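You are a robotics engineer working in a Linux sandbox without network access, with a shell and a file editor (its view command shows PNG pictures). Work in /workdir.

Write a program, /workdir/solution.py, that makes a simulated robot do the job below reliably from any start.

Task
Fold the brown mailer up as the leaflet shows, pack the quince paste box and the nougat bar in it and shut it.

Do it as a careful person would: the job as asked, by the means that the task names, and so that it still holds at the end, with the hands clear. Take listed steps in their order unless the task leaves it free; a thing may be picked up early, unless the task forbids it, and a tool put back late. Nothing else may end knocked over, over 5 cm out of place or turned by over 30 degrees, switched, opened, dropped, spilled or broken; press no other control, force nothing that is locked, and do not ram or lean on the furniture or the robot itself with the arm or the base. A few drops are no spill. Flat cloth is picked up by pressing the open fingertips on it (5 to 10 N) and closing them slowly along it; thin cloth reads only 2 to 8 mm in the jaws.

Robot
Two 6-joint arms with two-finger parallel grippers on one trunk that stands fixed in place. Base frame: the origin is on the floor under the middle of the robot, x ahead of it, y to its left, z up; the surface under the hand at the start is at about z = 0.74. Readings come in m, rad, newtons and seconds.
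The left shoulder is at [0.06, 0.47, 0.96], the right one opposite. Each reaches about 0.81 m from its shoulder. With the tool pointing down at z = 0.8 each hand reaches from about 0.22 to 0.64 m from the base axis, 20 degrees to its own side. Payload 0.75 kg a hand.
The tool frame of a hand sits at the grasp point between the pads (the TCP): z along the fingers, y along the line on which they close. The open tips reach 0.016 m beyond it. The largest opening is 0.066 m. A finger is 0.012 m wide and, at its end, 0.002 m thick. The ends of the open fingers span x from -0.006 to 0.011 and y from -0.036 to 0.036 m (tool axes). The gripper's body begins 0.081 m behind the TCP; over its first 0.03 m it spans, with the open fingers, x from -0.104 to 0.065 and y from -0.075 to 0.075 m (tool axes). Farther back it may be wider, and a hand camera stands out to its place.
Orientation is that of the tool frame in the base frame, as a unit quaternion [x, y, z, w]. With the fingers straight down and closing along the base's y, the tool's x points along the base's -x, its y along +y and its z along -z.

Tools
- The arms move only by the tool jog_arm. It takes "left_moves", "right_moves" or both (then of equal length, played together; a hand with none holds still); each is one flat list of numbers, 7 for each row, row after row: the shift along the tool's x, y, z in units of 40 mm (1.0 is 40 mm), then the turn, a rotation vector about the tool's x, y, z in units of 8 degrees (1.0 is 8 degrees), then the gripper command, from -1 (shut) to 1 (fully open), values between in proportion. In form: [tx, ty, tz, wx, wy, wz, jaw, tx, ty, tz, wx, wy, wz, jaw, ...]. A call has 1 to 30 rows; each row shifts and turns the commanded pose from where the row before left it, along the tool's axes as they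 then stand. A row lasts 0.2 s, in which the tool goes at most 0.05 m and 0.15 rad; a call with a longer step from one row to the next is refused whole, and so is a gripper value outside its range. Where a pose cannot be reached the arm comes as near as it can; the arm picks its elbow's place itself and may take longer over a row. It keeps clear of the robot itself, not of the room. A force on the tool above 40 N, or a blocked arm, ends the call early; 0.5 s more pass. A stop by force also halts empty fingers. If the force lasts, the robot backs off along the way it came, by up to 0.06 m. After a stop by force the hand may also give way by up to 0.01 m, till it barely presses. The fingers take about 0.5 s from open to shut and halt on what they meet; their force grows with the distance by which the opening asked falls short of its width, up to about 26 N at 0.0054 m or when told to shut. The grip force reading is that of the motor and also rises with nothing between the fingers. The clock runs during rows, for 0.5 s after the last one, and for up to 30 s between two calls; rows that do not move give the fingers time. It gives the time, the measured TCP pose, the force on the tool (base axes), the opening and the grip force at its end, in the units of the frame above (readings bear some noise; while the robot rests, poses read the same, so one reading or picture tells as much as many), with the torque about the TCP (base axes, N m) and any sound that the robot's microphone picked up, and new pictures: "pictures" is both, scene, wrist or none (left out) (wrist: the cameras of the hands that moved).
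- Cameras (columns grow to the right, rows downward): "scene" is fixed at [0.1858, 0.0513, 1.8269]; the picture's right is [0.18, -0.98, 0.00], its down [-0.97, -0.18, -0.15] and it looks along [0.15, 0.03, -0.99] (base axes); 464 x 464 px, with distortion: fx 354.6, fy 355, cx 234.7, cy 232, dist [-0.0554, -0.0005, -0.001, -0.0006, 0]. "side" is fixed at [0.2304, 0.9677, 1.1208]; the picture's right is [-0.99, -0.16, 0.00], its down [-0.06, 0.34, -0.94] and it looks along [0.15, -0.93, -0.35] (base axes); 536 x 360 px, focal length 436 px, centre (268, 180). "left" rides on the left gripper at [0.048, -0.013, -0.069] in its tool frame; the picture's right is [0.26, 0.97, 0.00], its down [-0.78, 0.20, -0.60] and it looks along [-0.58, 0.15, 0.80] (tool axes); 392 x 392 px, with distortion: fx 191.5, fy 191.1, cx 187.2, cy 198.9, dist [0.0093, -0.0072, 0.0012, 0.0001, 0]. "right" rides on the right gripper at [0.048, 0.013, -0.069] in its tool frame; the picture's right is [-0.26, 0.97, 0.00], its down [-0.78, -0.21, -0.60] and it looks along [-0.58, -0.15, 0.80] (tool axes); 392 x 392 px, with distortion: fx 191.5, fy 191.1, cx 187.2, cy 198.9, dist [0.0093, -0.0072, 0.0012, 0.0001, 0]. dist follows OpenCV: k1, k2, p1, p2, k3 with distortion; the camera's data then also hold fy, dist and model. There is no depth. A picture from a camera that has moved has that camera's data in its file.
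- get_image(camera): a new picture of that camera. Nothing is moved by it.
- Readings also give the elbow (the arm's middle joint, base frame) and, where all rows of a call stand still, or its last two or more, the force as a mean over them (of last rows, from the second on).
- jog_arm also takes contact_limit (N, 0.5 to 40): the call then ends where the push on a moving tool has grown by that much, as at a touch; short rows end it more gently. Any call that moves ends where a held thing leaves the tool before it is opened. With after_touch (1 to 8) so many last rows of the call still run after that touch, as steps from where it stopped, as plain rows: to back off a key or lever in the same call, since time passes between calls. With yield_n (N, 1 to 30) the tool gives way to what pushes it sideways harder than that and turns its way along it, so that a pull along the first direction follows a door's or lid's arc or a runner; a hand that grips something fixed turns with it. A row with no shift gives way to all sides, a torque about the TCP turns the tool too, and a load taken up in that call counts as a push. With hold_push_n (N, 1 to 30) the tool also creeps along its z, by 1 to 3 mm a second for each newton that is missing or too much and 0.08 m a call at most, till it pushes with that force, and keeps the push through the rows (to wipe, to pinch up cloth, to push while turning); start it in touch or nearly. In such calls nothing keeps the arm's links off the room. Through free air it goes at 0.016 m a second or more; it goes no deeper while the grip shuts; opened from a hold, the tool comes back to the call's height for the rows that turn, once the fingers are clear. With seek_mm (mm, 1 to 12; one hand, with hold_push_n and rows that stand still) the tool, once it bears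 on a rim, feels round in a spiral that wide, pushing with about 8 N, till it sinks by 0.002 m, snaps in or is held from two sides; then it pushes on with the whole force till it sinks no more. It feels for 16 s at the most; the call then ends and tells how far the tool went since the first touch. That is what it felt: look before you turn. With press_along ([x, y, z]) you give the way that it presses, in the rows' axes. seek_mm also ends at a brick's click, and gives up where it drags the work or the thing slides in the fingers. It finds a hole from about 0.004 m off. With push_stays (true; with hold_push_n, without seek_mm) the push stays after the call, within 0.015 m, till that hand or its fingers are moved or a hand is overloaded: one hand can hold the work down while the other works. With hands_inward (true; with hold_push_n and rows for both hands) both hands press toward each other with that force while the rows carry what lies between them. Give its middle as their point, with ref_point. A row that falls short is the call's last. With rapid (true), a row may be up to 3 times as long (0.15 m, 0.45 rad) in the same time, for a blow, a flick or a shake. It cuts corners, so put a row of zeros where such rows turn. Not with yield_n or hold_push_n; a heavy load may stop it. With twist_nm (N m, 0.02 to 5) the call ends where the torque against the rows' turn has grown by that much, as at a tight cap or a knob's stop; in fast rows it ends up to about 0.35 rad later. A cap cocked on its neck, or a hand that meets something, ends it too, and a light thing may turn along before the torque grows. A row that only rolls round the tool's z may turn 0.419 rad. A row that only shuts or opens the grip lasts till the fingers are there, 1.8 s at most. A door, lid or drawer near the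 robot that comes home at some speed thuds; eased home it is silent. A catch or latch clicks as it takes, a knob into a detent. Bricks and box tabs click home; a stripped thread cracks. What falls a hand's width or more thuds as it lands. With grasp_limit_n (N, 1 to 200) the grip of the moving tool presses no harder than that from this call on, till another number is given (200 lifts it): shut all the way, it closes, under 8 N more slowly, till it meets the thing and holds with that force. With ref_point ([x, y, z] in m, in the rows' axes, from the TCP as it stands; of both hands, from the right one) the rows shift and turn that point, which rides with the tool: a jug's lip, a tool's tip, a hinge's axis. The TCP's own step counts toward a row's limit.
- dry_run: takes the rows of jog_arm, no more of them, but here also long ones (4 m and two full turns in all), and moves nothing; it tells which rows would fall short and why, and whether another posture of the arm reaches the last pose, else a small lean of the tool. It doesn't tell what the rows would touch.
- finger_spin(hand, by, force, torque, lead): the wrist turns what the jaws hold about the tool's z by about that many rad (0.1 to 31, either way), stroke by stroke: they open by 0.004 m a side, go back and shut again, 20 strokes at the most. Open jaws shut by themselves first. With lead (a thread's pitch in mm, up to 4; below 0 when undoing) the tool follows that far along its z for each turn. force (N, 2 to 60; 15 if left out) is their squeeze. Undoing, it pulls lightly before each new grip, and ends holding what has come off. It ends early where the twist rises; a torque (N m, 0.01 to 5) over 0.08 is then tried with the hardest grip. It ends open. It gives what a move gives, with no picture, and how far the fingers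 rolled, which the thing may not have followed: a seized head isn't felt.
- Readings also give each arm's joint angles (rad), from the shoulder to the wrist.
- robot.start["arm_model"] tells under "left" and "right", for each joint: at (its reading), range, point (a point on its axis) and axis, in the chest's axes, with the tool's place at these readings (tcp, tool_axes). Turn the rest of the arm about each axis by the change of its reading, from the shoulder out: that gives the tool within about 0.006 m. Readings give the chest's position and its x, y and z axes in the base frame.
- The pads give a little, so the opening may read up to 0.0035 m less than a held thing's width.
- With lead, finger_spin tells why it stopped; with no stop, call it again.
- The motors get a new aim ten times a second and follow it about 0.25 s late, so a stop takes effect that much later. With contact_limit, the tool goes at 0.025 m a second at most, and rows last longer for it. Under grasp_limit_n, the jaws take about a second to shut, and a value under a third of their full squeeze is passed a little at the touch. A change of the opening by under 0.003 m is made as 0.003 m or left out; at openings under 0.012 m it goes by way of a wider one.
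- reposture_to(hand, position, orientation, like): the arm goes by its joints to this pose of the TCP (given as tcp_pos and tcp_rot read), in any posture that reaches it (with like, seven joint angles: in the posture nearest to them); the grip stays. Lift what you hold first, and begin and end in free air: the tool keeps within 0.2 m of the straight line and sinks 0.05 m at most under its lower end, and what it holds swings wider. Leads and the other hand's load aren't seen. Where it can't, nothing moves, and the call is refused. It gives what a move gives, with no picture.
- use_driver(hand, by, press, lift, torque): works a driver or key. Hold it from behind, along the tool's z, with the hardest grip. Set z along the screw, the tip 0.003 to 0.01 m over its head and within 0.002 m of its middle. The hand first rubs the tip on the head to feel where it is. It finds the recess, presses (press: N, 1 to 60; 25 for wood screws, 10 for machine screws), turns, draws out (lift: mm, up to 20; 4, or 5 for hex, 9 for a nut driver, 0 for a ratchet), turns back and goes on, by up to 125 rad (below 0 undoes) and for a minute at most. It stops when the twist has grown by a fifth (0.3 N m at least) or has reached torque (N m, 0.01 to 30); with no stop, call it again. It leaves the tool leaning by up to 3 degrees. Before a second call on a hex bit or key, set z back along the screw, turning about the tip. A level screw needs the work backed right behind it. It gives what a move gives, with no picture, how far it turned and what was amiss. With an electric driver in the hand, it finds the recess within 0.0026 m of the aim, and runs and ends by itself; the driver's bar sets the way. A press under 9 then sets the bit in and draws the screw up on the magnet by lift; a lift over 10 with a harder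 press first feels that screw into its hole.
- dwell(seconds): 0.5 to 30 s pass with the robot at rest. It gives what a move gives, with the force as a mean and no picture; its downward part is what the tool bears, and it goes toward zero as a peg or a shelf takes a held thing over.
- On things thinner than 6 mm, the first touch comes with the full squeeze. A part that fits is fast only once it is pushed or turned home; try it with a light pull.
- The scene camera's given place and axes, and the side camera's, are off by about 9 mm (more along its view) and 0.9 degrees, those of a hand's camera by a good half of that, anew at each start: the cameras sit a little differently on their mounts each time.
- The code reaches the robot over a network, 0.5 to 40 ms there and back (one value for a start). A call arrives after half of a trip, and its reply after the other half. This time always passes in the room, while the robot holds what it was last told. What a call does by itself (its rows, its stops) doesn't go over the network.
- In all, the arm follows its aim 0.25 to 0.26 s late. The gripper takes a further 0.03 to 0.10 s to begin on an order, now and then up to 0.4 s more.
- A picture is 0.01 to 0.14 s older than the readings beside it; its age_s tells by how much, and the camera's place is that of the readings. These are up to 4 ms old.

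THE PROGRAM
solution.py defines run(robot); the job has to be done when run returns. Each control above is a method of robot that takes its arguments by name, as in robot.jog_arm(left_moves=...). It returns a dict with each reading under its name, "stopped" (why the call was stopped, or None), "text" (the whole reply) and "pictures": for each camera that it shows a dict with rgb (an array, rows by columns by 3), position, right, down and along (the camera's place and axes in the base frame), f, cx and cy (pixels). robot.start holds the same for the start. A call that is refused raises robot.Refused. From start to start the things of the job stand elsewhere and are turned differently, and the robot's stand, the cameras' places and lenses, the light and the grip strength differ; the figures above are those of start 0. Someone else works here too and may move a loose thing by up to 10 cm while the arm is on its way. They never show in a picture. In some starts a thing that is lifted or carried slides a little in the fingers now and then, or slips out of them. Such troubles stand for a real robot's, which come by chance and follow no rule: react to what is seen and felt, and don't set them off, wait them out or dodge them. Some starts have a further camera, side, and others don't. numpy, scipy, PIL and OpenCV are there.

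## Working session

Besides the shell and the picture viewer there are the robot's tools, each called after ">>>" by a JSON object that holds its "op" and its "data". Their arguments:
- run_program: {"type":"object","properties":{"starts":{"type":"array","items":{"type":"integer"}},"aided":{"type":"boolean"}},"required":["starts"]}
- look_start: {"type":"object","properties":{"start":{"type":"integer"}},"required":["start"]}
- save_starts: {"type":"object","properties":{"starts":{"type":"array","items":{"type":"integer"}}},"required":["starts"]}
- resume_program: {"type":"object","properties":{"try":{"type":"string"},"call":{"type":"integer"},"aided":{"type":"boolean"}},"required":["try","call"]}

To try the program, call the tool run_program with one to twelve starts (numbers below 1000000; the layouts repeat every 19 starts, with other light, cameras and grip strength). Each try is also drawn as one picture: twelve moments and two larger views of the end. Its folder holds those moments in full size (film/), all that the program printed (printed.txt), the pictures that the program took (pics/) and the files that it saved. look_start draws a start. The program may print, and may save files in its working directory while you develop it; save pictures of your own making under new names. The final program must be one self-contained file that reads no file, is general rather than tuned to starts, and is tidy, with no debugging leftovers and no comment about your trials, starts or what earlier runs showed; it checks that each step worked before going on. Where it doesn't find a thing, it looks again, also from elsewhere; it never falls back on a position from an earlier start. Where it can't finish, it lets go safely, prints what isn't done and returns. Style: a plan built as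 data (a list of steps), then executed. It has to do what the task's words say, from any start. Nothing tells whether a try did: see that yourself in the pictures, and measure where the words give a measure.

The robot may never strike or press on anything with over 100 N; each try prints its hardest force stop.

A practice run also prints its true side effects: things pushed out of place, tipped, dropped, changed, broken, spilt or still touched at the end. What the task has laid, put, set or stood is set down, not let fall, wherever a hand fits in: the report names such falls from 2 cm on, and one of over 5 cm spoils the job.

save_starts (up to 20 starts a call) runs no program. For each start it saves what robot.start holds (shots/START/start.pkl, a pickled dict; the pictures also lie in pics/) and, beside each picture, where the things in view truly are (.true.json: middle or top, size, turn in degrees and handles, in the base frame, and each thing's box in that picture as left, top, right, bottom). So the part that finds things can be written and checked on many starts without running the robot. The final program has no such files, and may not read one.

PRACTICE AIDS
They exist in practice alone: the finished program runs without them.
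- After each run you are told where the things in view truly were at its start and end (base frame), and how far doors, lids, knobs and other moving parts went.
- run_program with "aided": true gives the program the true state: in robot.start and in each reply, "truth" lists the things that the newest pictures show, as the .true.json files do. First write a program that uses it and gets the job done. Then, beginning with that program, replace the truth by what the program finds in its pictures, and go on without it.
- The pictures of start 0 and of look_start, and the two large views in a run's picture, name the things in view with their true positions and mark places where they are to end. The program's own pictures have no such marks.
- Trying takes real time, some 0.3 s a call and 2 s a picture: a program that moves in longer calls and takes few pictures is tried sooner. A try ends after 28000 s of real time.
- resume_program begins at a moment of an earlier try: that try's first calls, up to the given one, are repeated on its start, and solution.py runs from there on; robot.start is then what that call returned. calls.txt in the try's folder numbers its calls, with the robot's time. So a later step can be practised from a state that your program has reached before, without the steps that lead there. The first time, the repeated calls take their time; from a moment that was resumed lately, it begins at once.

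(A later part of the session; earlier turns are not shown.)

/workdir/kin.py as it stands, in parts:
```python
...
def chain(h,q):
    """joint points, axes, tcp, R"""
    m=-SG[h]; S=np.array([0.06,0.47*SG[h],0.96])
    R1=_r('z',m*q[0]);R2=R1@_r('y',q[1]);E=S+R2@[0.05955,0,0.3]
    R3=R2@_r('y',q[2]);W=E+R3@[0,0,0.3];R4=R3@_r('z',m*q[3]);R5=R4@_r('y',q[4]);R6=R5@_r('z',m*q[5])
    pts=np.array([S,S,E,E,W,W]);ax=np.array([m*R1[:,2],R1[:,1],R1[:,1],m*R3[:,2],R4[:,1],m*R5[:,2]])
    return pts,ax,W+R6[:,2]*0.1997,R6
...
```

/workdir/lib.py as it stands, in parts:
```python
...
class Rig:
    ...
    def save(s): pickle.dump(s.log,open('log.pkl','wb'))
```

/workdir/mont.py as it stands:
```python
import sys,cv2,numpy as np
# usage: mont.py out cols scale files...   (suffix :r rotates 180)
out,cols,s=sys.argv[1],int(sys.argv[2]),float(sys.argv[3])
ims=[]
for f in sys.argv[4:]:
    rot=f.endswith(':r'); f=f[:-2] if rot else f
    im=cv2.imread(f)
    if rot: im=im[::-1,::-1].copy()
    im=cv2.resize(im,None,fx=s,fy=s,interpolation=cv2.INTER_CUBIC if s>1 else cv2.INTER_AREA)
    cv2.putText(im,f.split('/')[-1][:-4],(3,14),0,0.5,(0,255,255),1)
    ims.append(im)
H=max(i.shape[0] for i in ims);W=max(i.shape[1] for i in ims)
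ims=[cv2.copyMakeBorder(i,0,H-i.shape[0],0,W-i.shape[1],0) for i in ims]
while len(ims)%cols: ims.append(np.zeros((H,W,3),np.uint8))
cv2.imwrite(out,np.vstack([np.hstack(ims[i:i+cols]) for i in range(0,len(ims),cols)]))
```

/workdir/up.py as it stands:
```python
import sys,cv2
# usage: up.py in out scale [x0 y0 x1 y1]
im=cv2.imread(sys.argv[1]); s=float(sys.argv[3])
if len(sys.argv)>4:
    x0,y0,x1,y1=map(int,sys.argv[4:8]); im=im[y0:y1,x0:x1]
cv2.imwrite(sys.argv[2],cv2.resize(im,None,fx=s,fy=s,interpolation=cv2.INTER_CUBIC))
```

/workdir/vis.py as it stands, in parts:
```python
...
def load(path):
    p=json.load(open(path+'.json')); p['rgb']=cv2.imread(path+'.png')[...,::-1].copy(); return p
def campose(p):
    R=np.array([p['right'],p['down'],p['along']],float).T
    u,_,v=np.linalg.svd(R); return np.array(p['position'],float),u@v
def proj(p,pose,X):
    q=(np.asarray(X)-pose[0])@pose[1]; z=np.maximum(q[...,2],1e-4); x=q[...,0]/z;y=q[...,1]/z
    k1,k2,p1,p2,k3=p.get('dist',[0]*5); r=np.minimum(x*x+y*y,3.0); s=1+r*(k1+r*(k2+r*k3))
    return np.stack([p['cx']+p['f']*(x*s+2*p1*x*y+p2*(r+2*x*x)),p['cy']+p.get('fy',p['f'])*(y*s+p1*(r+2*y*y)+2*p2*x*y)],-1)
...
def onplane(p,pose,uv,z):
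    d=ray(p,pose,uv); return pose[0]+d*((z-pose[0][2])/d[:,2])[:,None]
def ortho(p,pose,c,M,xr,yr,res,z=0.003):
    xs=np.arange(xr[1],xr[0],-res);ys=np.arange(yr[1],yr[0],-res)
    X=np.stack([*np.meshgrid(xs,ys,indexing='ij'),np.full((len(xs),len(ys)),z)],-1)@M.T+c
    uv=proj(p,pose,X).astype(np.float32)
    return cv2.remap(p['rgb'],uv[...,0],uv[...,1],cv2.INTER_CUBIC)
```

>>> {"op": "run_program", "data": {"starts": [7,9], "aided": true}}

```text
start 7: the program ran to its end; ended at 137 s after 49 calls; force stops 0; side effects: none; picture: runs/005_start7/film.png
truly, at the start (base frame, m): brown mailer middle [0.348, 0.02, 0.741], turned -90.0 degrees; quince paste box middle [0.379, -0.353, 0.749], turned -91.0 degrees; brown mailer inside top [0.352, 0.02, 0.743], turned -90.0 degrees; nougat bar middle [0.384, 0.422, 0.749], turned 41.0 degrees; brown mailer left inner wall middle [0.348, 0.214, 0.741], turned to 0.0 degrees (shut 90.0, open 0.0); brown mailer left wall top middle [0.348, 0.18, 0.741], turned to 0.0 degrees (shut 90.0, open 0.0); brown mailer left back ear middle [0.435, 0.135, 0.741], turned to 0.0 degrees (shut 90.0, open 0.0); brown mailer left outer wall middle [0.348, 0.145, 0.741], turned to -0.0 degrees (shut 90.0, open 0.0); brown mailer left lid wing middle [0.523, 0.125, 0.741], turned to 0.0 degrees (shut 90.0, open 0.0); brown mailer left front ear middle [0.261, 0.135, 0.741], turned to -0.0 degrees (shut 90.0, open 0.0); brown mailer back wall middle [0.436, 0.02, 0.741], turned to -0.0 degrees (shut 90.0, open 0.0); brown mailer right front ear middle [0.261, -0.095, 0.741], turned to -0.0 degrees (shut 90.0, open 0.0); brown mailer right outer wall middle [0.348, -0.105, 0.741], turned to -0.0 degrees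 (shut 90.0, open 0.0); brown mailer lid middle [0.522, 0.02, 0.741], turned to -0.0 degrees (shut 90.0, open 0.0); brown mailer right wall top middle [0.348, -0.14, 0.741], turned to 0.0 degrees (shut 90.0, open 0.0); brown mailer front wall middle [0.26, 0.02, 0.741], turned to 0.0 degrees (shut 90.0, open 0.0)
truly, at the end (base frame, m): brown mailer middle [0.348, 0.02, 0.741], turned -90.0 degrees; quince paste box middle [0.379, -0.353, 0.749], turned -91.0 degrees; brown mailer inside top [0.352, 0.02, 0.743], turned -90.0 degrees; nougat bar middle [0.384, 0.422, 0.749], turned 41.0 degrees; brown mailer left inner wall middle [0.348, 0.214, 0.741], turned to 0.0 degrees (shut 90.0, open 0.0); brown mailer right inner wall middle [0.348, -0.174, 0.741], turned to 0.0 degrees (shut 90.0, open 0.0); brown mailer left wall top middle [0.348, 0.18, 0.741], turned to 0.0 degrees (shut 90.0, open 0.0); brown mailer right wall top middle [0.348, -0.14, 0.741], turned to 0.0 degrees (shut 90.0, open 0.0); brown mailer left outer wall middle [0.348, 0.145, 0.741], turned to -0.0 degrees (shut 90.0, open 0.0); brown mailer left front ear middle [0.261, 0.135, 0.741], turned to -0.0 degrees (shut 90.0, open 0.0); brown mailer left back ear middle [0.435, 0.135, 0.741], turned to 0.0 degrees (shut 90.0, open 0.0); brown mailer right outer wall middle [0.348, -0.105, 0.741], turned to -0.0 degrees (shut 90.0, open 0.0); brown mailer right front ear middle [0.261, -0.095, 0.741], turned to -0.0 degrees (shut 90.0, open 0.0); brown mailer right back ear middle [0.435, -0.095, 0.741], turned to 0.0 degrees (shut 90.0, open 0.0); brown mailer left lid wing middle [0.523, 0.125, 0.741], turned to 0.0 degrees (shut 90.0, open 0.0); brown mailer right lid wing middle [0.523,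 -0.085, 0.741], turned to 0.0 degrees (shut 90.0, open 0.0)
truly, parts that move: brown mailer left inner wall turns from 90 (shut) to 0 (open) degrees: 0 at the start, 0 to 0 on the way, 0 at the end; brown mailer left wall top turns from 90 (shut) to 0 (open) degrees: 0 at the start, 0 to 0 on the way, 0 at the end; brown mailer left back ear turns from 90 (shut) to 0 (open) degrees: 0 at the start, 0 to 0 on the way, 0 at the end; brown mailer left outer wall turns from 90 (shut) to 0 (open) degrees: -0 at the start, -0 to -0 on the way, -0 at the end; brown mailer left lid wing turns from 90 (shut) to 0 (open) degrees: 0 at the start, 0 to 0 on the way, 0 at the end; brown mailer left front ear turns from 90 (shut) to 0 (open) degrees: -0 at the start, -0 to -0 on the way, -0 at the end; brown mailer back wall turns from 90 (shut) to 0 (open) degrees: -0 at the start, -0 to -0 on the way, -0 at the end; brown mailer right front ear turns from 90 (shut) to 0 (open) degrees: -0 at the start, -0 to -0 on the way, -0 at the end
 e[-5.1  3.1 -6.4] F[-5.7, 3.7, 1.5] w66.1
45.7 cal L tip[379.4 130.  797.4] e[-0.1  1.2 -2.3] F[1.6, -2.5, 0.6] w66.1
49.9 cal L tip[327.9  78.  831.3] e[ -2.8   5.8 -25.1] F[0.7, -2.2, -2.4] w66.1
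51.9 cal L tip[390.3 153.7 814.3] e[ -3.2   0.5 -11.3] F[3.9, -3.4, 0.7] w66.1
53.6 cal L tip[372.5  87.3 831. ] e[-1.9  4.4 -6.6] F[-4.7, 5.7, 0.4] w66.1
56.2 cal L tip[405.6  63.7 790.3] e[-0.1  1.1 -2.9] F[0.9, -0.9, 2.0] w66.1
58.7 cal L tip[463.4 102.3 845.8] e[ -5.4   3.8 -31.6] F[-0.7, -1.0, -3.0] w66.1
62.5 cal L tip[381.4 148.4 817. ] e[-1.3  0.  -1.1] F[1.7, -0.7, 2.1] w66.1
64.8  L tip[330.7 347.  975.3] e[ 1.  -3.1 -8.7] F[4.5, -2.6, -0.1] w66.1
69.6 cal R tip[ 406.1 -176.   807.4] e[-0.7 -1.6 -1.2] F[1.4, 1.9, 1.5] w66.1
74.9 cal R tip[ 423.1 -144.5  827.6] e[ -3.6  -2.9 -15.5] F[5.0, 4.4, -0.5] w66.1
77.5 cal R tip[ 384.4 -143.8  819.7] e[ -2.9  -4.9 -21. ] F[5.7, 6.5, -1.1] w66.1
79.7 cal R tip[ 368.6 -137.2  803.5] e[-1.1 -0.6 -1.7] F[0.8, -0.2, 2.1] w66.1
83.2 cal R tip[412.  -74.5 860.5] e[ -2.4  -3.9 -15.2] F[-5.4, -5.8, -1.8] w66.1
87.0 cal R tip[ 468.8 -168.3  780. ] e[-1.3 -0.4 -2.3] F[1.6, 2.4, 2.4] w66.1
89.5 cal R tip[ 433.7 -103.4  781.2] e[-1.3 -2.  -2.2] F[2.0, 1.7, 2.7] w66.1
94.1 cal R tip[ 489.4 -132.   811.4] e[-1.9 -1.2 -2.4] F[2.0, 1.3, 2.1] w66.1
96.2 cal R tip[339.2 -76.1 787.1] e[ 0.9 -2.8 -2.1] F[1.5, 0.2, 1.4] w66.1
98.8 cal R tip[ 455.9 -142.   845. ] e[ -6.8  -4.1 -26.2] F[0.9, 0.0, -3.6] w66.1
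101.1 cal R tip[320.1  -1.4 849.3] e[ -1.7  -7.5 -26.8] F[-0.9, -1.5, -2.7] w66.1
104.5 cal R tip[404.3 -67.6 829.8] e[-3.3 -2.4 -7.9] F[-7.7, -10.9, -0.2] w66.1
107.2 cal R tip[324.1 -62.1 814.9] e[ -3.5  -4.4 -21.2] F[6.0, 6.9, -0.9] w66.1
110.8 cal R tip[ 485.9 -111.3  830.7] e[-2.3 -1.3 -7.7] F[2.6, 2.8, 1.3] w66.1
113.1 cal R tip[ 341.9 -178.3  779.5] e[-0.8 -1.5 -0.8] F[0.9, 1.3, 2.3] w66.1
116.9 cal R tip[325.6   3.8 783.7] e[-0.7 -2.3 -4.3] F[0.8, 3.1, 2.2] w66.1
119.2 cal R tip[363.1 -39.6 853.5] e[-2.8 -2.7 -9.1] F[-7.1, -12.2, -1.8] w66.1
122.0 cal R tip[406.8 -81.1 810.6] e[ -4.8  -4.6 -23.6] F[7.2, 8.7, -0.3] w66.1
125.0 cal R tip[ 458.3 -168.1  822.4] e[ -5.3  -2.8 -24. ] F[7.6, 5.6, -2.1] w66.1
128.5 cal R tip[ 480.5 -147.9  849. ] e[ -6.9  -4.8 -28.5] F[-0.5, 0.5, -3.4] w66.1
130.5 cal R tip[ 363.4 -176.2  855.9] e[ -5.5  -6.3 -20.2] F[-0.6, -0.3, -4.2] w66.1
133.8 cal R tip[354.  -50.  827.1] e[-2.8 -5.2 -7. ] F[-3.2, -5.3, 1.1] w66.1
136.6  R tip[ 331.7 -347.   976. ] e[ 2.   3.2 -8. ] F[5.4, 1.8, 1.0] w66.1

start 9: the program ran to its end; ended at 137 s after 49 calls; force stops 0; side effects: none; picture: runs/005_start9/film.png
truly, at the start (base frame, m): brown mailer middle [0.298, 0.02, 0.741], turned -90.0 degrees; quince paste box middle [0.323, -0.35, 0.749], turned 161.0 degrees; brown mailer inside top [0.302, 0.02, 0.743], turned -90.0 degrees; nougat bar middle [0.325, 0.385, 0.749], turned 11.0 degrees; brown mailer right back ear middle [0.385, -0.095, 0.741], turned to 0.0 degrees (shut 90.0, open 0.0); brown mailer right outer wall middle [0.298, -0.105, 0.741], turned to -0.0 degrees (shut 90.0, open 0.0); brown mailer right wall top middle [0.298, -0.14, 0.741], turned to 0.0 degrees (shut 90.0, open 0.0); brown mailer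 right inner wall middle [0.298, -0.174, 0.741], turned to 0.0 degrees (shut 90.0, open 0.0); brown mailer back wall middle [0.386, 0.02, 0.741], turned to -0.0 degrees (shut 90.0, open 0.0); brown mailer right lid wing middle [0.473, -0.085, 0.741], turned to 0.0 degrees (shut 90.0, open 0.0); brown mailer right front ear middle [0.211, -0.095, 0.741], turned to -0.0 degrees (shut 90.0, open 0.0); brown mailer lid middle [0.472, 0.02, 0.741], turned to -0.0 degrees (shut 90.0, open 0.0); brown mailer front wall middle [0.21, 0.02, 0.741], turned to 0.0 degrees (shut 90.0, open 0.0); brown mailer left wall top middle [0.298, 0.18, 0.741], turned to 0.0 degrees (shut 90.0, open 0.0); brown mailer left outer wall middle [0.298, 0.145, 0.741], turned to -0.0 degrees (shut 90.0, open 0.0); brown mailer left inner wall middle [0.298, 0.214, 0.741], turned to 0.0 degrees (shut 90.0, open 0.0)
truly, at the end (base frame, m): brown mailer middle [0.298, 0.02, 0.741], turned -90.0 degrees; quince paste box middle [0.323, -0.35, 0.749], turned 161.0 degrees; brown mailer inside top [0.302, 0.02, 0.743], turned -90.0 degrees; nougat bar middle [0.325, 0.385, 0.749], turned 11.0 degrees; brown mailer left inner wall middle [0.298, 0.214, 0.741], turned to 0.0 degrees (shut 90.0, open 0.0); brown mailer right inner wall middle [0.298, -0.174, 0.741], turned to 0.0 degrees (shut 90.0, open 0.0); brown mailer left wall top middle [0.298, 0.18, 0.741], turned to 0.0 degrees (shut 90.0, open 0.0); brown mailer right wall top middle [0.298, -0.14, 0.741], turned to 0.0 degrees (shut 90.0, open 0.0); brown mailer left outer wall middle [0.298, 0.145, 0.741], turned to -0.0 degrees (shut 90.0, open 0.0); brown mailer left back ear middle [0.385, 0.135, 0.741], turned to 0.0 degrees (shut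 90.0, open 0.0); brown mailer right outer wall middle [0.298, -0.105, 0.741], turned to -0.0 degrees (shut 90.0, open 0.0); brown mailer left front ear middle [0.211, 0.135, 0.741], turned to -0.0 degrees (shut 90.0, open 0.0); brown mailer right back ear middle [0.385, -0.095, 0.741], turned to 0.0 degrees (shut 90.0, open 0.0); brown mailer left lid wing middle [0.473, 0.125, 0.741], turned to 0.0 degrees (shut 90.0, open 0.0); brown mailer right front ear middle [0.211, -0.095, 0.741], turned to -0.0 degrees (shut 90.0, open 0.0); brown mailer right lid wing middle [0.473, -0.085, 0.741], turned to 0.0 degrees (shut 90.0, open 0.0)
truly, parts that move: brown mailer right back ear turns from 90 (shut) to 0 (open) degrees: 0 at the start, 0 to 0 on the way, 0 at the end; brown mailer right outer wall turns from 90 (shut) to 0 (open) degrees: -0 at the start, -0 to -0 on the way, -0 at the end; brown mailer right wall top turns from 90 (shut) to 0 (open) degrees: 0 at the start, 0 to 0 on the way, 0 at the end; brown mailer right inner wall turns from 90 (shut) to 0 (open) degrees: 0 at the start, 0 to 0 on the way, 0 at the end; brown mailer back wall turns from 90 (shut) to 0 (open) degrees: -0 at the start, -0 to -0 on the way, -0 at the end; brown mailer right lid wing turns from 90 (shut) to 0 (open) degrees: 0 at the start, 0 to 0 on the way, 0 at the end; brown mailer right front ear turns from 90 (shut) to 0 (open) degrees: -0 at the start, -0 to -0 on the way, -0 at the end; brown mailer lid turns from 90 (shut) to 0 (open) degrees: -0 at the start, -0 to -0 on the way, -0 at the end
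5.5 155.2 818.4] e[-2.9  4.2 -4.7] F[-4.1, 1.8, 1.0] w65.9
43.0 cal L tip[330.4 130.1 798. ] e[ 0.9  1.4 -1.7] F[1.4, -1.8, 1.8] w65.9
47.2 cal L tip[279.   78.2 832.6] e[ -1.8   5.9 -23.7] F[1.4, -1.3, -3.3] w65.9
49.1 cal L tip[340.7 153.8 816.7] e[-2.8  0.6 -8.9] F[1.6, -3.2, 0.8] w65.9
50.8 cal L tip[322.3  87.7 832. ] e[-2.1  4.9 -5.6] F[-3.1, 5.0, 1.0] w65.9
54.5 cal L tip[401.4 142.  859.5] e[ -3.    2.4 -12.4] F[-5.3, 4.6, -1.8] w65.9
59.5 cal L tip[355.1  64.1 789.3] e[-0.6  1.4 -3.9] F[1.4, -0.7, 1.6] w65.9
62.0 cal L tip[413.5 104.4 847.1] e[ -5.3   5.8 -30.3] F[-0.2, -0.5, -4.2] w65.9
65.1  L tip[329.9 348.5 973.8] e[  0.3  -1.6 -10.2] F[4.2, -2.8, 0.0] w65.9
68.2 cal R tip[ 331.8 -111.5  813.6] e[-0.8 -3.  -4.7] F[-5.2, -7.8, 0.8] w65.9
72.9 cal R tip[ 355.2 -174.2  806.3] e[-1.6  0.1 -2.3] F[1.7, 0.9, 2.3] w65.9
75.6 cal R tip[428.5  13.5 803.9] e[-2.3 -2.9 -6.4] F[-3.0, -3.1, 1.1] w65.9
79.9 cal R tip[ 373.3 -143.1  823.3] e[ -3.3  -1.4 -19.8] F[6.2, 7.0, -2.5] w65.9
82.4 cal R tip[ 334.5 -142.8  824. ] e[ -2.8  -3.9 -16.7] F[4.1, 5.9, -1.7] w65.9
84.5 cal R tip[ 318.1 -136.5  805. ] e[-1.6  0.1 -0.1] F[0.6, 0.5, 2.0] w65.9
86.7 cal R tip[370.2 -15.4 868.3] e[-0.4 -3.6 -6.9] F[-7.7, -9.5, -1.6] w65.9
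90.2 cal R tip[358.8 -74.3 848.4] e[ -5.3  -3.4 -27.4] F[-0.2, -0.7, -3.8] w65.9
93.9 cal R tip[ 418.2 -168.6  780.6] e[-1.8 -0.7 -1.7] F[1.6, 0.5, 2.2] w65.9
98.0 cal R tip[376.  -34.7 803.7] e[ 0.3 -2.5 -2.7] F[2.1, 1.8, 2.4] w65.9
102.5 cal R tip[ 382.5 -101.3  781.2] e[-2.5  0.1 -2.2] F[1.4, 1.2, 2.6] w65.9
107.1 cal R tip[ 438.9 -131.5  811.4] e[-2.4 -0.7 -2.4] F[0.2, 0.1, 1.5] w65.9
109.2 cal R tip[288.8 -75.5 785.8] e[ 0.5 -2.3 -3.5] F[1.3, 0.6, 1.3] w65.9
111.7 cal R tip[ 406.  -142.7  849. ] e[ -6.8  -4.8 -22.2] F[0.4, 1.0, -2.3] w65.9
114.0 cal R tip[270.5  -1.2 852.2] e[ -1.5  -7.3 -23.9] F[0.9, -1.2, -3.9] w65.9
117.4 cal R tip[353.3 -67.2 832.5] e[-4.3 -2.1 -5.2] F[-2.4, -4.3, 2.7] w65.9
120.1 cal R tip[274.1 -62.6 816.9] e[ -3.6  -4.9 -19.2] F[3.6, 6.4, -0.2] w65.9
123.6 cal R tip[ 432.7 -114.9  817.8] e[ -5.2  -4.7 -20.6] F[4.8, 5.1, -1.1] w65.9
125.9 cal R tip[ 291.5 -178.3  778.5] e[-1.3 -1.5 -1.8] F[1.5, 0.6, 2.4] w65.9
129.6 cal R tip[276.3   3.8 784.3] e[ 0.  -2.3 -3.7] F[0.4, 0.2, 1.7] w65.9
132.0 cal R tip[312.6 -39.1 853.2] e[-3.3 -2.2 -9.4] F[-4.8, -9.5, -0.4] w65.9
133.9 cal R tip[414.3 -19.  834.3] e[-3.1 -3.1 -8.3] F[-7.5, -7.3, 0.7] w65.9
136.8  R tip[ 330.1 -346.5  976. ] e[ 0.5  3.7 -8. ] F[4.9, 2.3, 0.2] w65.9
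```

```bash
cd /workdir; cat > fr.py <<'E'
import pickle,kin,numpy as np,sys
from scipy.spatial.transform import Rotation as Rot
np.set_printoptions(precision=2,suppress=True,linewidth=200)
def jac(h,q):
    pts,ax,p,R=kin.chain(h,q); return np.vstack([np.cross(ax,p-pts).T,ax.T])
def grav(h,q):
    pts,ax,p,R=kin.chain(h,q); S,E,W=pts[0],pts[2],pts[4]
    out=[]
    for X,n in(((S+E)/2,2),((E+W)/2,4),(W+R[:,2]*0.08,6)):
        t=np.cross(ax,X-pts)@[0,0,1.];t[n:]=0;out.append(t)
    return np.array(out)
if __name__=='__main__':
  for run in sys.argv[1:]:
    L=pickle.load(open(f'runs/{run}/log.pkl','rb'))
    for h in kin.SG:
        E=[];T=[];G=[]
        for tag,r,c in L:
            if tag!='cal' or h not in r['pictures']: continue
            R=Rot.from_quat(r[h+'_tcp_rot']).as_matrix()
            q=kin.ik(h,r[h+'_tcp_pos'],R);qc=kin.ik(h,*c[h])
            tau=jac(h,q).T@np.r_[r[h+'_contact_force'],r[h+'_ft_torque']]
            E.append(np.degrees(qc-q));T.append(tau);G.append(grav(h,q))
            if h=='left' and run==sys.argv[1]: print(E[-1],tau,G[-1].sum(0)[1:])
        E,T,G=map(np.array,(E,T,G))
        for j in range(6):
            A=np.c_[T[:,j],G[:,:,j].sum(1),np.ones(len(T))];x=np.linalg.lstsq(A,E[:,j],rcond=None)[0]
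            print(run,h,j,'deg/Nm, grav, const',x,'res',np.std(A@x-E[:,j]).round(2),'range',E[:,j].min().round(2),E[:,j].max().round(2))
E
python3 fr.py 005_start7 005_start9
```

```text
[ 0.18 -0.3  -0.79 -0.15  0.1   0.02] [-0.33  0.62  2.05 -0.14  1.16 -0.03] [-0.85 -0.36 -0.    0.02  0.  ]
[-0.07 -0.26  0.08 -0.09 -0.4   0.21] [ 0.29 -1.13 -1.29  0.08 -0.4  -0.03] [-0.91 -0.4   0.01 -0.03 -0.  ]
[-0.23 -2.41 -0.85  0.15  0.29 -0.23] [ 0.17  1.19  1.01 -0.04  0.15 -0.02] [-0.87 -0.4   0.01 -0.   -0.  ]
[-0.18 -1.49 -0.74 -0.23  0.23 -0.35] [0.25 1.41 1.75 0.2  0.7  0.04] [-0.98 -0.43 -0.   -0.   -0.  ]
[ 0.14 -2.49 -0.39  0.07  0.19  0.21] [-0.09  1.56  0.55 -0.21 -0.49 -0.02] [-0.86 -0.37  0.02  0.02 -0.  ]
[ 0.18 -0.56 -0.92 -0.36  0.39  0.53] [-0.17  0.84  2.22  0.13  1.23 -0.01] [-0.94 -0.41 -0.01  0.    0.  ]
[-0.09 -0.45 -1.33  0.21  0.58  0.08] [ 0.29  1.27  2.48 -0.51  1.85  0.  ] [-1.12 -0.44  0.04  0.01  0.  ]
[-0.15 -1.98  0.53 -0.14 -0.51  0.19] [-0.06 -0.67 -1.87  0.08 -1.08  0.  ] [-0.97 -0.4   0.    0.    0.  ]
[ 0.27 -0.05 -0.22 -0.36  0.04  0.14] [ 0.32 -1.31 -0.86  0.17 -0.02  0.01] [-0.94 -0.39  0.    0.    0.  ]
[ 0.05 -0.64 -0.18  0.36 -0.51 -0.32] [ 0.11  0.24  1.77 -0.21  1.68 -0.02] [-1.13 -0.45  0.03 -0.01 -0.  ]
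[ 0.13 -2.18 -0.78 -0.34  0.65  0.14] [ 0.16  0.65 -0.57  0.15 -0.9   0.03] [-0.87 -0.38  0.    0.02  0.  ]
[-0.23 -0.09 -0.35 -0.22  0.22  0.19] [ 0.19 -0.49  0.06  0.08  0.43 -0.04] [-1.02 -0.36 -0.01  0.04  0.  ]
[ 0.05 -0.3   0.11  0.08 -0.28 -0.09] [-0.07 -0.56 -0.38 -0.02  0.03  0.01] [-0.94 -0.39 -0.    0.    0.  ]
[ 0.2  -0.18  0.09 -0.19 -0.02 -0.19] [ 0.19 -1.32 -1.33  0.03 -0.34  0.02] [-0.95 -0.4  -0.01  0.01 -0.  ]
[-0.03 -0.06 -1.31  0.07  0.34 -0.07] [ 0.4   0.27  1.85 -0.15  1.53 -0.01] [-1.02 -0.4   0.03  0.02 -0.  ]
[ 0.13 -0.17 -0.19 -0.08  0.15  0.26] [ 0.27 -0.63 -0.89  0.12 -0.41 -0.02] [-1.06 -0.39 -0.    0.03  0.  ]
[ 0.09 -2.62 -0.65  0.12  0.51 -0.01] [ 0.28  0.74 -0.26  0.07 -0.66  0.03] [-0.97 -0.4   0.01  0.01  0.  ]
[-0.17 -1.46  0.09 -0.17  0.01  0.18] [-0.13 -0.86 -1.85 -0.07 -0.88 -0.  ] [-0.91 -0.38 -0.    0.    0.  ]
[ 0.07 -0.49 -0.48  0.32 -0.26 -0.66] [ 0.04  0.79  2.4  -0.16  1.62 -0.02] [-0.97 -0.41  0.01  0.   -0.  ]
[ 0.26 -0.41  0.27 -0.57 -0.24  0.08] [-0.12 -1.15 -0.74 -0.1  -0.05  0.03] [-1.12 -0.42 -0.02  0.01  0.  ]
[-0.09 -2.78 -0.96  0.15  0.56  0.2 ] [ 0.67  1.52  0.75  0.04 -0.1  -0.03] [-1.07 -0.44  0.02  0.    0.  ]
[-0.19 -0.06  0.01  0.48 -0.03 -0.05] [-0.21 -1.06 -1.09  0.22 -0.13 -0.03] [-0.82 -0.34  0.03  0.01  0.  ]
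005_start7 left 0 deg/Nm, grav, const [-0.11  0.    0.03] res 0.16 range -0.23 0.27
005_start7 left 1 deg/Nm, grav, const [-0.57 -1.98 -2.84] res 0.76 range -2.78 -0.05
005_start7 left 2 deg/Nm, grav, const [-0.28 -1.41 -0.89] res 0.32 range -1.33 0.53
005_start7 left 3 deg/Nm, grav, const [ 0.06 15.31 -0.14] res 0.15 range -0.57 0.48
005_start7 left 4 deg/Nm, grav, const [0.03 9.4  0.01] res 0.31 range -0.51 0.65
005_start7 left 5 deg/Nm, grav, const [-1.41  0.    0.01] res 0.25 range -0.66 0.53
005_start7 right 0 deg/Nm, grav, const [ 0.03  0.   -0.01] res 0.14 range -0.21 0.3
005_start7 right 1 deg/Nm, grav, const [-0.27 -2.1  -3.33] res 0.96 range -2.74 -0.11
005_start7 right 2 deg/Nm, grav, const [-0.21  3.15  0.89] res 0.27 range -1.72 0.46
005_start7 right 3 deg/Nm, grav, const [0.08 9.54 0.11] res 0.18 range -0.32 0.65
005_start7 right 4 deg/Nm, grav, const [ 0.1   4.72 -0.18] res 0.27 range -0.65 0.63
005_start7 right 5 deg/Nm, grav, const [-5.29  0.   -0.08] res 0.25 range -0.53 0.74
005_start9 left 0 deg/Nm, grav, const [-0.1   0.    0.08] res 0.12 range -0.15 0.29
005_start9 left 1 deg/Nm, grav, const [-0.72 -3.2  -3.75] res 0.69 range -2.75 0.02
005_start9 left 2 deg/Nm, grav, const [-0.34  2.45  0.53] res 0.19 range -1.23 0.27
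005_start9 left 3 deg/Nm, grav, const [-0.39 10.34 -0.13] res 0.16 range -0.49 0.41
005_start9 left 4 deg/Nm, grav, const [0.13 3.76 0.1 ] res 0.26 range -0.32 0.71
005_start9 left 5 deg/Nm, grav, const [-3.21  0.    0.06] res 0.27 range -0.47 0.6
005_start9 right 0 deg/Nm, grav, const [-0.04  0.   -0.04] res 0.15 range -0.28 0.27
005_start9 right 1 deg/Nm, grav, const [-0.49 -2.63 -3.6 ] res 0.83 range -2.93 0.15
005_start9 right 2 deg/Nm, grav, const [-0.16  0.26 -0.13] res 0.34 range -1.64 0.35
005_start9 right 3 deg/Nm, grav, const [ 0.04  9.1  -0.01] res 0.15 range -0.23 0.46
005_start9 right 4 deg/Nm, grav, const [ 0.02  2.72 -0.21] res 0.31 range -0.92 0.79
005_start9 right 5 deg/Nm, grav, const [-1.45  0.   -0.26] res 0.15 range -0.55 -0.01
```

```bash
cd /workdir
cat > flat.py <<'E'
from vis import *
from scipy.ndimage import map_coordinates, gaussian_filter
HALF=[(-119.2,10),(-119.2,90),(-117,90),(-114,115),(-101,140),(-63,140),(-59.5,136),(-59,91),(-56.5,91),(-56.5,156),(-53,156),(-51,223.5),(-40,223.5),None,(-19,223.5),(19,223.5),None,(40,223.5),(51,223.5),(53,156),(56.5,156),(56.5,91),(59,91),(59.5,136),(63,140),(101,140),(114,115),(117,90),(119.8,90),None,(123.5,92),(128,103),(137,113),(152,125),(167,134),(203,134),(221,82),(229,82),(229,76),(268,76),(277,73),(282.5,68),(285,60),(285,0)]
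SLOTS=[[(x0,83),(x0,87),(x1,87),(x1,83),(x0,83)][::-1] for x0,x1 in((-41,-18),(18,41))]
def segs():
    S=[]
    for line in [HALF]+SLOTS:
        for a,b in zip(line,line[1:]):
            if a and b: S.append((a,b))
    return np.array(S,float)
def samples(S,step=4.):
    X=[];N=[];I=[]
    for i,(a,b) in enumerate(S):
        L=np.linalg.norm(b-a)
        if L<5: continue
        t=(b-a)/L;n=np.array([-t[1],t[0]]);k=max(1,int((L-2)/step))
        for u in (np.arange(k)+.5)/k:
            for sg in(1,-1):
                q=a+t*(1+u*(L-2));X.append([q[0],q[1]*sg,3]);N.append([n[0],n[1]*sg,0]);I.append((i,u))
    return np.array(X)/1000,np.array(N,float),np.array(I)
def feat(p):
    rgb=p['rgb'].astype(np.float32)
    L=np.log(rgb@np.array([0.1,0.3,0.6],np.float32)+8)
    s=cv2.GaussianBlur(rgb,(0,0),1.0)
    warm=((s[...,0]-s[...,2])/(s[...,0]+10)>0.14)&(s[...,0]>45)
    return cv2.GaussianBlur(L,(0,0),0.6),cv2.erode(warm.astype(np.uint8),np.ones((3,3),np.uint8))
def search(p,F,pose,X,N,rng):
    L,ok=F
    uv=proj(p,pose,X);T=np.cross(N,[0,0,1.]);t=proj(p,pose,X+T*1e-3)-uv;t/=np.linalg.norm(t,axis=1)[:,None]+1e-9
    n=np.c_[-t[:,1],t[:,0]];n*=np.sign(((proj(p,pose,X+N*1e-3)-uv)*n).sum(1))[:,None]
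    s=np.arange(-rng-1,rng+1.01,0.5)
    pr=0
    for o in(-1,0,1):
        P=uv[:,None]+n[:,None]*s[None,:,None]+t[:,None]*o
        pr=pr+map_coordinates(L,[P[...,1],P[...,0]],order=1,mode='nearest')/3
    g=pr[:,:-2]-pr[:,2:];s=s[1:-1]
    k=np.argmax((np.minimum(g,0.12)+0.05*g)[:,1:-1]*np.exp(-0.5*(s[1:-1]/rng)**2),1)+1;i=np.arange(len(k))
    for _ in range(2): k=np.clip(k+(g[i,k+1]>g[i,k])-(g[i,k-1]>g[i,k]).astype(int),1,len(s)-2)
    a,b,c=g[i,k-1],g[i,k],g[i,k+1];d=s[k]+0.5*np.clip(0.5*(a-c)/np.minimum(a-2*b+c,-1e-6),-1,1)
    q=uv+n*d[:,None];H,W=L.shape
    ins=(q[:,0]>3)&(q[:,0]<W-4)&(q[:,1]>3)&(q[:,1]<H-4)&(((X-pose[0])@pose[1])[:,2]>0.03)
    qi=np.clip(np.round(q-n*2.5).astype(int),0,W-1);qo=np.clip(np.round(q+n*5).astype(int),0,W-1)
    vis=ins&(ok[qi[:,1],qi[:,0]]>0)&(ok[qo[:,1],qo[:,0]]>0)
    return q,n,vis&(b>0.02),vis
def ap(pose,x): return pose[0]+x[:3],Rot.from_rotvec(x[3:]).as_matrix()@pose[1]
def coarse(p,F,pose,c,M,X,N):
    res=0.002;pad=0.06
    best=(-1,)
    xr=(-0.125-pad,0.29+pad);yr=(-0.23-pad,0.23+pad)
    o=lambda im:ortho({**p,'rgb':im},pose,c,M,xr,yr,res)
    L=cv2.GaussianBlur(o(F[0]),(0,0),1.2);ok=cv2.erode((o(F[1].astype(np.float32))>0.9).astype(np.uint8),np.ones((5,5),np.uint8))
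    gx=np.clip(cv2.Sobel(L,cv2.CV_32F,0,1)/8,-.025,.025)*ok;gy=np.clip(cv2.Sobel(L,cv2.CV_32F,1,0)/8,-.025,.025)*ok
    G=np.dstack([gx,gy]).astype(np.float32);m=20
    for a in np.radians(np.arange(-9,9.1,1.5)):
      for sc in(0.88,0.92,0.96,1,1.04,1.08,1.12):
        R=Rot.from_rotvec([0,0,a]).as_matrix();Y=X@R.T*sc;Nn=N@R.T
        T=np.zeros((G.shape[0]-2*m,G.shape[1]-2*m,2),np.float32)
        i=np.round((xr[1]-Y[:,0])/res).astype(int)-m;j=np.round((yr[1]-Y[:,1])/res).astype(int)-m
        k=(i>=0)&(i<T.shape[0])&(j>=0)&(j<T.shape[1]);T[i[k],j[k]]=Nn[k,:2]
        r=cv2.matchTemplate(G,T,cv2.TM_CCORR);u=np.unravel_index(r.argmax(),r.shape)
        if r.max()>best[0]: best=(r.max(),Y-np.array([u[0]-m,u[1]-m,0])*res)
    Y=best[1].copy();Y[:,2]=0.003;uv=proj(p,pose,Y@M.T+c);W=X@M.T+c
    k=(uv>0).all(1)&(uv<p['rgb'].shape[0]).all(1)
    return ap(pose,least_squares(lambda x:(proj(p,ap(pose,x),W[k])-uv[k]).ravel(),np.zeros(6)).x)
def fit(p,c,M,S=None,pose=None,F=None):
    X,N,I=samples(segs() if S is None else S);F=F or feat(p)
    if pose is None: pose=coarse(p,F,campose(p),c,M,X,N);R=(10,7,5,4,3,2,2)
    else: R=(3,2)
    W=X@M.T+c;Nw=N@M.T
    for rng in R:
        q,n,k,vis=search(p,F,pose,W,Nw,rng)
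        if k.sum()<20: return None
        r=least_squares(lambda x:np.r_[((proj(p,ap(pose,x),W[k])-q[k])*n[k]).sum(1),x[:3]*30,x[3:]*5],np.zeros(6),loss='cauchy',f_scale=rng/4)
        pose=ap(pose,r.x)
    e=r.fun[:-6]
    return dict(pose=pose,q=q[k],n=n[k],X=X[k],N=N[k],I=I[k],e=e,good=(abs(e)<0.8).sum(),vis=vis.sum(),J=r.jac)
def draw(p,f,c,M,s=2):
    im=cv2.resize(p['rgb'][...,::-1],None,fx=s,fy=s,interpolation=cv2.INTER_CUBIC)
    X,N,I=samples(segs())
    for u in proj(p,f['pose'],X@M.T+c):
        if abs(u).max()<2000: cv2.circle(im,tuple(np.round((u+.5)*s-.5).astype(int).tolist()),1,(0,0,255),-1)
    return im
if __name__=='__main__':
    import sys
    out={};ims=[]
    for run in sys.argv[1:]:
        L=pickle.load(open(f'runs/{run}/log.pkl','rb'));out[run]=[]
        for tag,r,cm in L:
            if tag!='cal': continue
            t=[t for t in r['truth'] if t['name']=='brown mailer']
            if t: c=np.array(t[0]['centre'][:2]+[0.74]);M=Rot.from_euler('z',t[0]['yaw']+90,degrees=True).as_matrix()
            h=list(r['pictures'])[0];p=r['pictures'][h];f=fit(p,c,M)
            if f is None: print('fail');continue
            p0=campose(p);dR=f['pose'][1]@p0[1].T;tcp=f['pose'][0]+dR@(np.array(r[h+'_tcp_pos'])-p0[0])
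            print(h[0],f['good'],f['vis'],np.median(abs(f['e'])).round(2),((tcp-r[h+'_tcp_pos'])*1000).round(1),np.degrees(Rot.from_matrix(dR).as_rotvec()).round(1))
            out[run].append((h,r,cm,f,c,M));ims.append(draw(p,f,c,M,1))
    pickle.dump(out,open('fits.pkl','wb'))
    cv2.imwrite('v/a.png',np.vstack([np.hstack(ims[i:i+12:3]) for i in(0,12,24)]))
E
time python3 flat.py 005_start7 005_start9 | head -44
```

```text
l 183 217 0.29 [-0.7 -4.5  1.9] [ 1.1 -0.8 -0.5]
l 90 152 0.27 [-3.5 -1.9 -0.4] [ 1.  -0.8 -0.8]
l 154 182 0.2 [-2.6 -5.6 -0.1] [ 1.7 -0.7 -0.7]
l 93 124 0.38 [ -5.5 -10.9   0.6] [ 4.3 -1.7 -0.3]
l 211 284 0.41 [-0.1 -1.   1.8] [ 0.8 -0.4 -0.9]
l 129 149 0.25 [-1.8 -9.4 -1.2] [ 2.9 -0.7 -0.5]
l 200 225 0.27 [-5.5 -2.4 -0.5] [ 1.6 -1.1 -0.7]
l 71 90 0.21 [-3.3 -3.7  2.9] [ 0.4 -0.9 -1.5]
l 67 95 0.33 [-3.  -8.6  4. ] [ 4.1 -0.6 -0.5]
l 103 143 0.37 [-4.3 -3.3  0.4] [ 1.4 -0.6 -0.6]
l 181 223 0.3 [-0.7 -3.3  1.2] [ 0.9 -0.7 -0.5]
l 125 138 0.27 [-2.3 -9.1  0.4] [ 3.8 -1.6 -0.5]
l 146 174 0.2 [-1.2 -5.4  1.3] [ 1.1 -0.5 -0.6]
l 196 245 0.26 [-0.8 -2.6  1.3] [ 1.1 -1.  -0.4]
l 129 191 0.18 [-3.2 -0.8  0.6] [ 1.3 -0.9 -0.5]
l 112 141 0.21 [-1.3 -6.7  0.6] [ 2.3 -0.8 -0.7]
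l 230 296 0.3 [-0.2 -1.1  0.2] [ 1.1 -1.1 -0.5]
l 159 215 0.29 [-2.1 -3.3  2.7] [ 1.5 -0.9 -0.5]
l 179 252 0.36 [-0.7 -1.   1.8] [ 1.2 -0.4 -0.6]
l 160 228 0.28 [-0.8 -1.4  2.3] [ 0.9 -1.5 -0.4]
l 114 195 0.36 [-2.8 -0.7  1.2] [ 1.7 -0.9 -0.5]
l 198 241 0.25 [-4.3 -4.   0.7] [ 0.9 -0.4 -1.2]
r 168 210 0.25 [ 0.3 -1.7 -1.3] [-1.2  0.9 -0.7]
r 81 102 0.28 [ 0.3  0.4 -3.2] [-2.8  0.5  0.2]
r 125 149 0.3 [ 1.3  0.  -2.9] [-1.3  0.4 -0.6]
r 157 197 0.32 [ 1.4  0.7 -3.2] [ 0.1  0.7 -0.3]
r 239 288 0.3 [ 0.9 -0.1 -5.6] [-0.2  1.5 -0.1]
r 56 76 0.31 [ 3.2 -0.4 -4.1] [0.7 3.3 0.8]
r 68 92 0.29 [ 1.7 -2.3 -4.2] [-2.4 -0.1 -0.3]
r 177 209 0.31 [-1.   1.9 -4.4] [ 0.   1.5 -0.2]
r 226 272 0.32 [ 0.9  1.7 -2.6] [-0.2  1.5 -0. ]
r 254 296 0.24 [-0.3  1.7 -4. ] [-0.3  1.4 -0.1]
r 163 200 0.3 [ 2.5  0.1 -5.1] [-1.   0.8 -0.5]
r 134 157 0.21 [ 2.7 -4.1 -5.2] [-0.7  0.2 -0.1]
r 113 161 0.3 [ 2.4 -4.5 -4.5] [-0.9  1.  -0.1]
r 108 113 0.2 [-0.1  1.  -3.8] [-0.7  0.1 -0.5]
r 168 269 0.27 [ 1.8 -1.7 -3. ] [-0.3  1.  -0.4]
r 136 173 0.22 [ 5.5 -6.6 -5.8] [-0.7  0.4 -0.2]
r 138 171 0.23 [ 2.9 -5.3 -4.9] [-1.5  0.4 -0. ]
r 125 171 0.37 [ 2.2 -2.4 -2.3] [-0.5  1.  -0.2]
r 64 81 0.2 [-0.3 -6.8 -4.3] [1.2 0.2 0.6]
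r 173 196 0.2 [ 0.3  3.1 -1.2] [-0.   0.9 -0.1]
r 304 360 0.34 [ 1.1  3.2 -3.5] [ 0.1  1.1 -0.2]
r 165 186 0.23 [ 3.4 -4.  -6.5] [-1.   0.2 -0.3]
real	1m0.618s
user	0m59.519s
sys	0m1.040s
```

```bash
cd /workdir; cat > refine.py <<'E'
from flat import *
out=pickle.load(open('fits.pkl','rb'));S=segs();S0=S.copy()
items=[it for run in out for it in out[run]]
Fs=[feat(it[1]['pictures'][it[0]]) for it in items]
for rep in range(5):
    D=[]
    for (h,r,cm,f,c,M),F in zip(items,Fs):
        p=r['pictures'][h];g=fit(p,c,M,S,f['pose'],F);f.update(g)
        Y=(onplane(p,f['pose'],f['q'],0.743)-c)@M;d=((Y-f['X'])*f['N']).sum(1)*1000
        w=np.linalg.norm(proj(p,f['pose'],(f['X']+f['N']*1e-3)@M.T+c)-proj(p,f['pose'],f['X']@M.T+c),axis=1)
        D.append(np.c_[f['I'],d,w,f['e']])
    D=np.vstack(D);print(np.median(abs(D[:,4])))
    for i in range(len(S)):
        k=(D[:,0]==i)&(D[:,3]>0.6)
        if k.sum()<20: continue
        u,d,w=D[k,1],D[k,2],D[k,3];t=S[i,1]-S[i,0];L=np.linalg.norm(t);t/=L;n=np.array([-t[1],t[0]])
        x=least_squares(lambda x:np.r_[(x[0]*(1-u)+x[1]*u-d)*w,(x[0]-x[1])*(1 if L>20 else 10)],[0,0],loss='cauchy',f_scale=0.4).x
        S[i,0]+=n*x[0];S[i,1]+=n*x[1]
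for a,b in zip(S0,S): print(a.ravel(),b.ravel().round(1))
np.save('S.npy',S);pickle.dump(out,open('fits.pkl','wb'))
E
time python3 refine.py
```

```text
0.2936211233649647
0.2014519072705323
0.17319496292519987
0.15625737414530905
0.14507899062082197
[-119.2   10.  -119.2   90. ] [-117.7   10.  -117.9   90. ]
[-119.2   90.  -117.    90. ] [-119.2   90.  -117.    90. ]
[-117.   90. -114.  115.] [-115.8   89.9 -114.3  115. ]
[-114.  115. -101.  140.] [-114.3  115.2 -100.7  139.8]
[-101.  140.  -63.  140.] [-101.   140.1  -63.   140.1]
[-63.  140.  -59.5 136. ] [-62.9 140.1 -59.4 136.1]
[-59.5 136.  -59.   91. ] [-59.2 136.  -59.   91. ]
[-59.   91.  -56.5  91. ] [-59.   91.  -56.5  91. ]
[-56.5  91.  -56.5 156. ] [-57.4  91.  -57.6 156. ]
[-56.5 156.  -53.  156. ] [-56.5 156.  -53.  156. ]
[-53.  156.  -51.  223.5] [-53.6 156.  -50.7 223.5]
[-51.  223.5 -40.  223.5] [-51.  221.4 -40.  221.4]
[-19.  223.5  19.  223.5] [-19.  221.5  19.  221.7]
[ 40.  223.5  51.  223.5] [ 40.  221.8  51.  221.8]
[ 51.  223.5  53.  156. ] [ 50.  223.5  53.3 156. ]
[ 53.  156.   56.5 156. ] [ 53.  156.   56.5 156. ]
[ 56.5 156.   56.5  91. ] [ 57.4 156.   57.   91. ]
[56.5 91.  59.  91. ] [56.5 91.  59.  91. ]
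[ 59.   91.   59.5 136. ] [ 59.1  91.   59.2 136. ]
[ 59.5 136.   63.  140. ] [ 59.  136.4  62.5 140.4]
[ 63. 140. 101. 140.] [ 63.  140.6 101.  140.7]
[101. 140. 114. 115.] [100.9 140.  114.8 115.4]
[114. 115. 117.  90.] [114.6 115.1 116.4  89.9]
[117.   90.  119.8  90. ] [117.   90.  119.8  90. ]
[123.5  92.  128.  103. ] [123.3  92.1 128.6 102.8]
[128. 103. 137. 113.] [128.5 102.5 137.5 112.6]
[137. 113. 152. 125.] [137.2 112.7 152.2 124.7]
[152. 125. 167. 134.] [152.2 124.7 166.9 134.1]
[167. 134. 203. 134.] [167.  134.4 203.  134.5]
[203. 134. 221.  82.] [202.5 133.8 220.8  81.9]
[221.  82. 229.  82.] [221.   81.2 229.   81.2]
[229.  82. 229.  76.] [227.5  82.  227.5  76. ]
[229.  76. 268.  76.] [229.   76.3 268.   76.1]
[268.  76. 277.  73.] [267.7  75.1 276.7  72.1]
[277.   73.  282.5  68. ] [275.7  71.5 281.2  66.5]
[282.5  68.  285.   60. ] [282.5  68.  285.   60. ]
[285.  60. 285.   0.] [283.7  60.  284.1  -0. ]
[-41.  83. -18.  83.] [-41.   83.1 -18.   83.1]
[-18.  83. -18.  87.] [-18.  83. -18.  87.]
[-18.  87. -41.  87.] [-18.   87.3 -41.   87.3]
[-41.  87. -41.  83.] [-41.  87. -41.  83.]
[18. 83. 41. 83.] [18.  83.2 41.  83.2]
[41. 83. 41. 87.] [41. 83. 41. 87.]
[41. 87. 18. 87.] [41.  87.4 18.  87.3]
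[18. 87. 18. 83.] [18. 87. 18. 83.]
real	0m9.011s
user	0m8.899s
sys	0m0.256s
```

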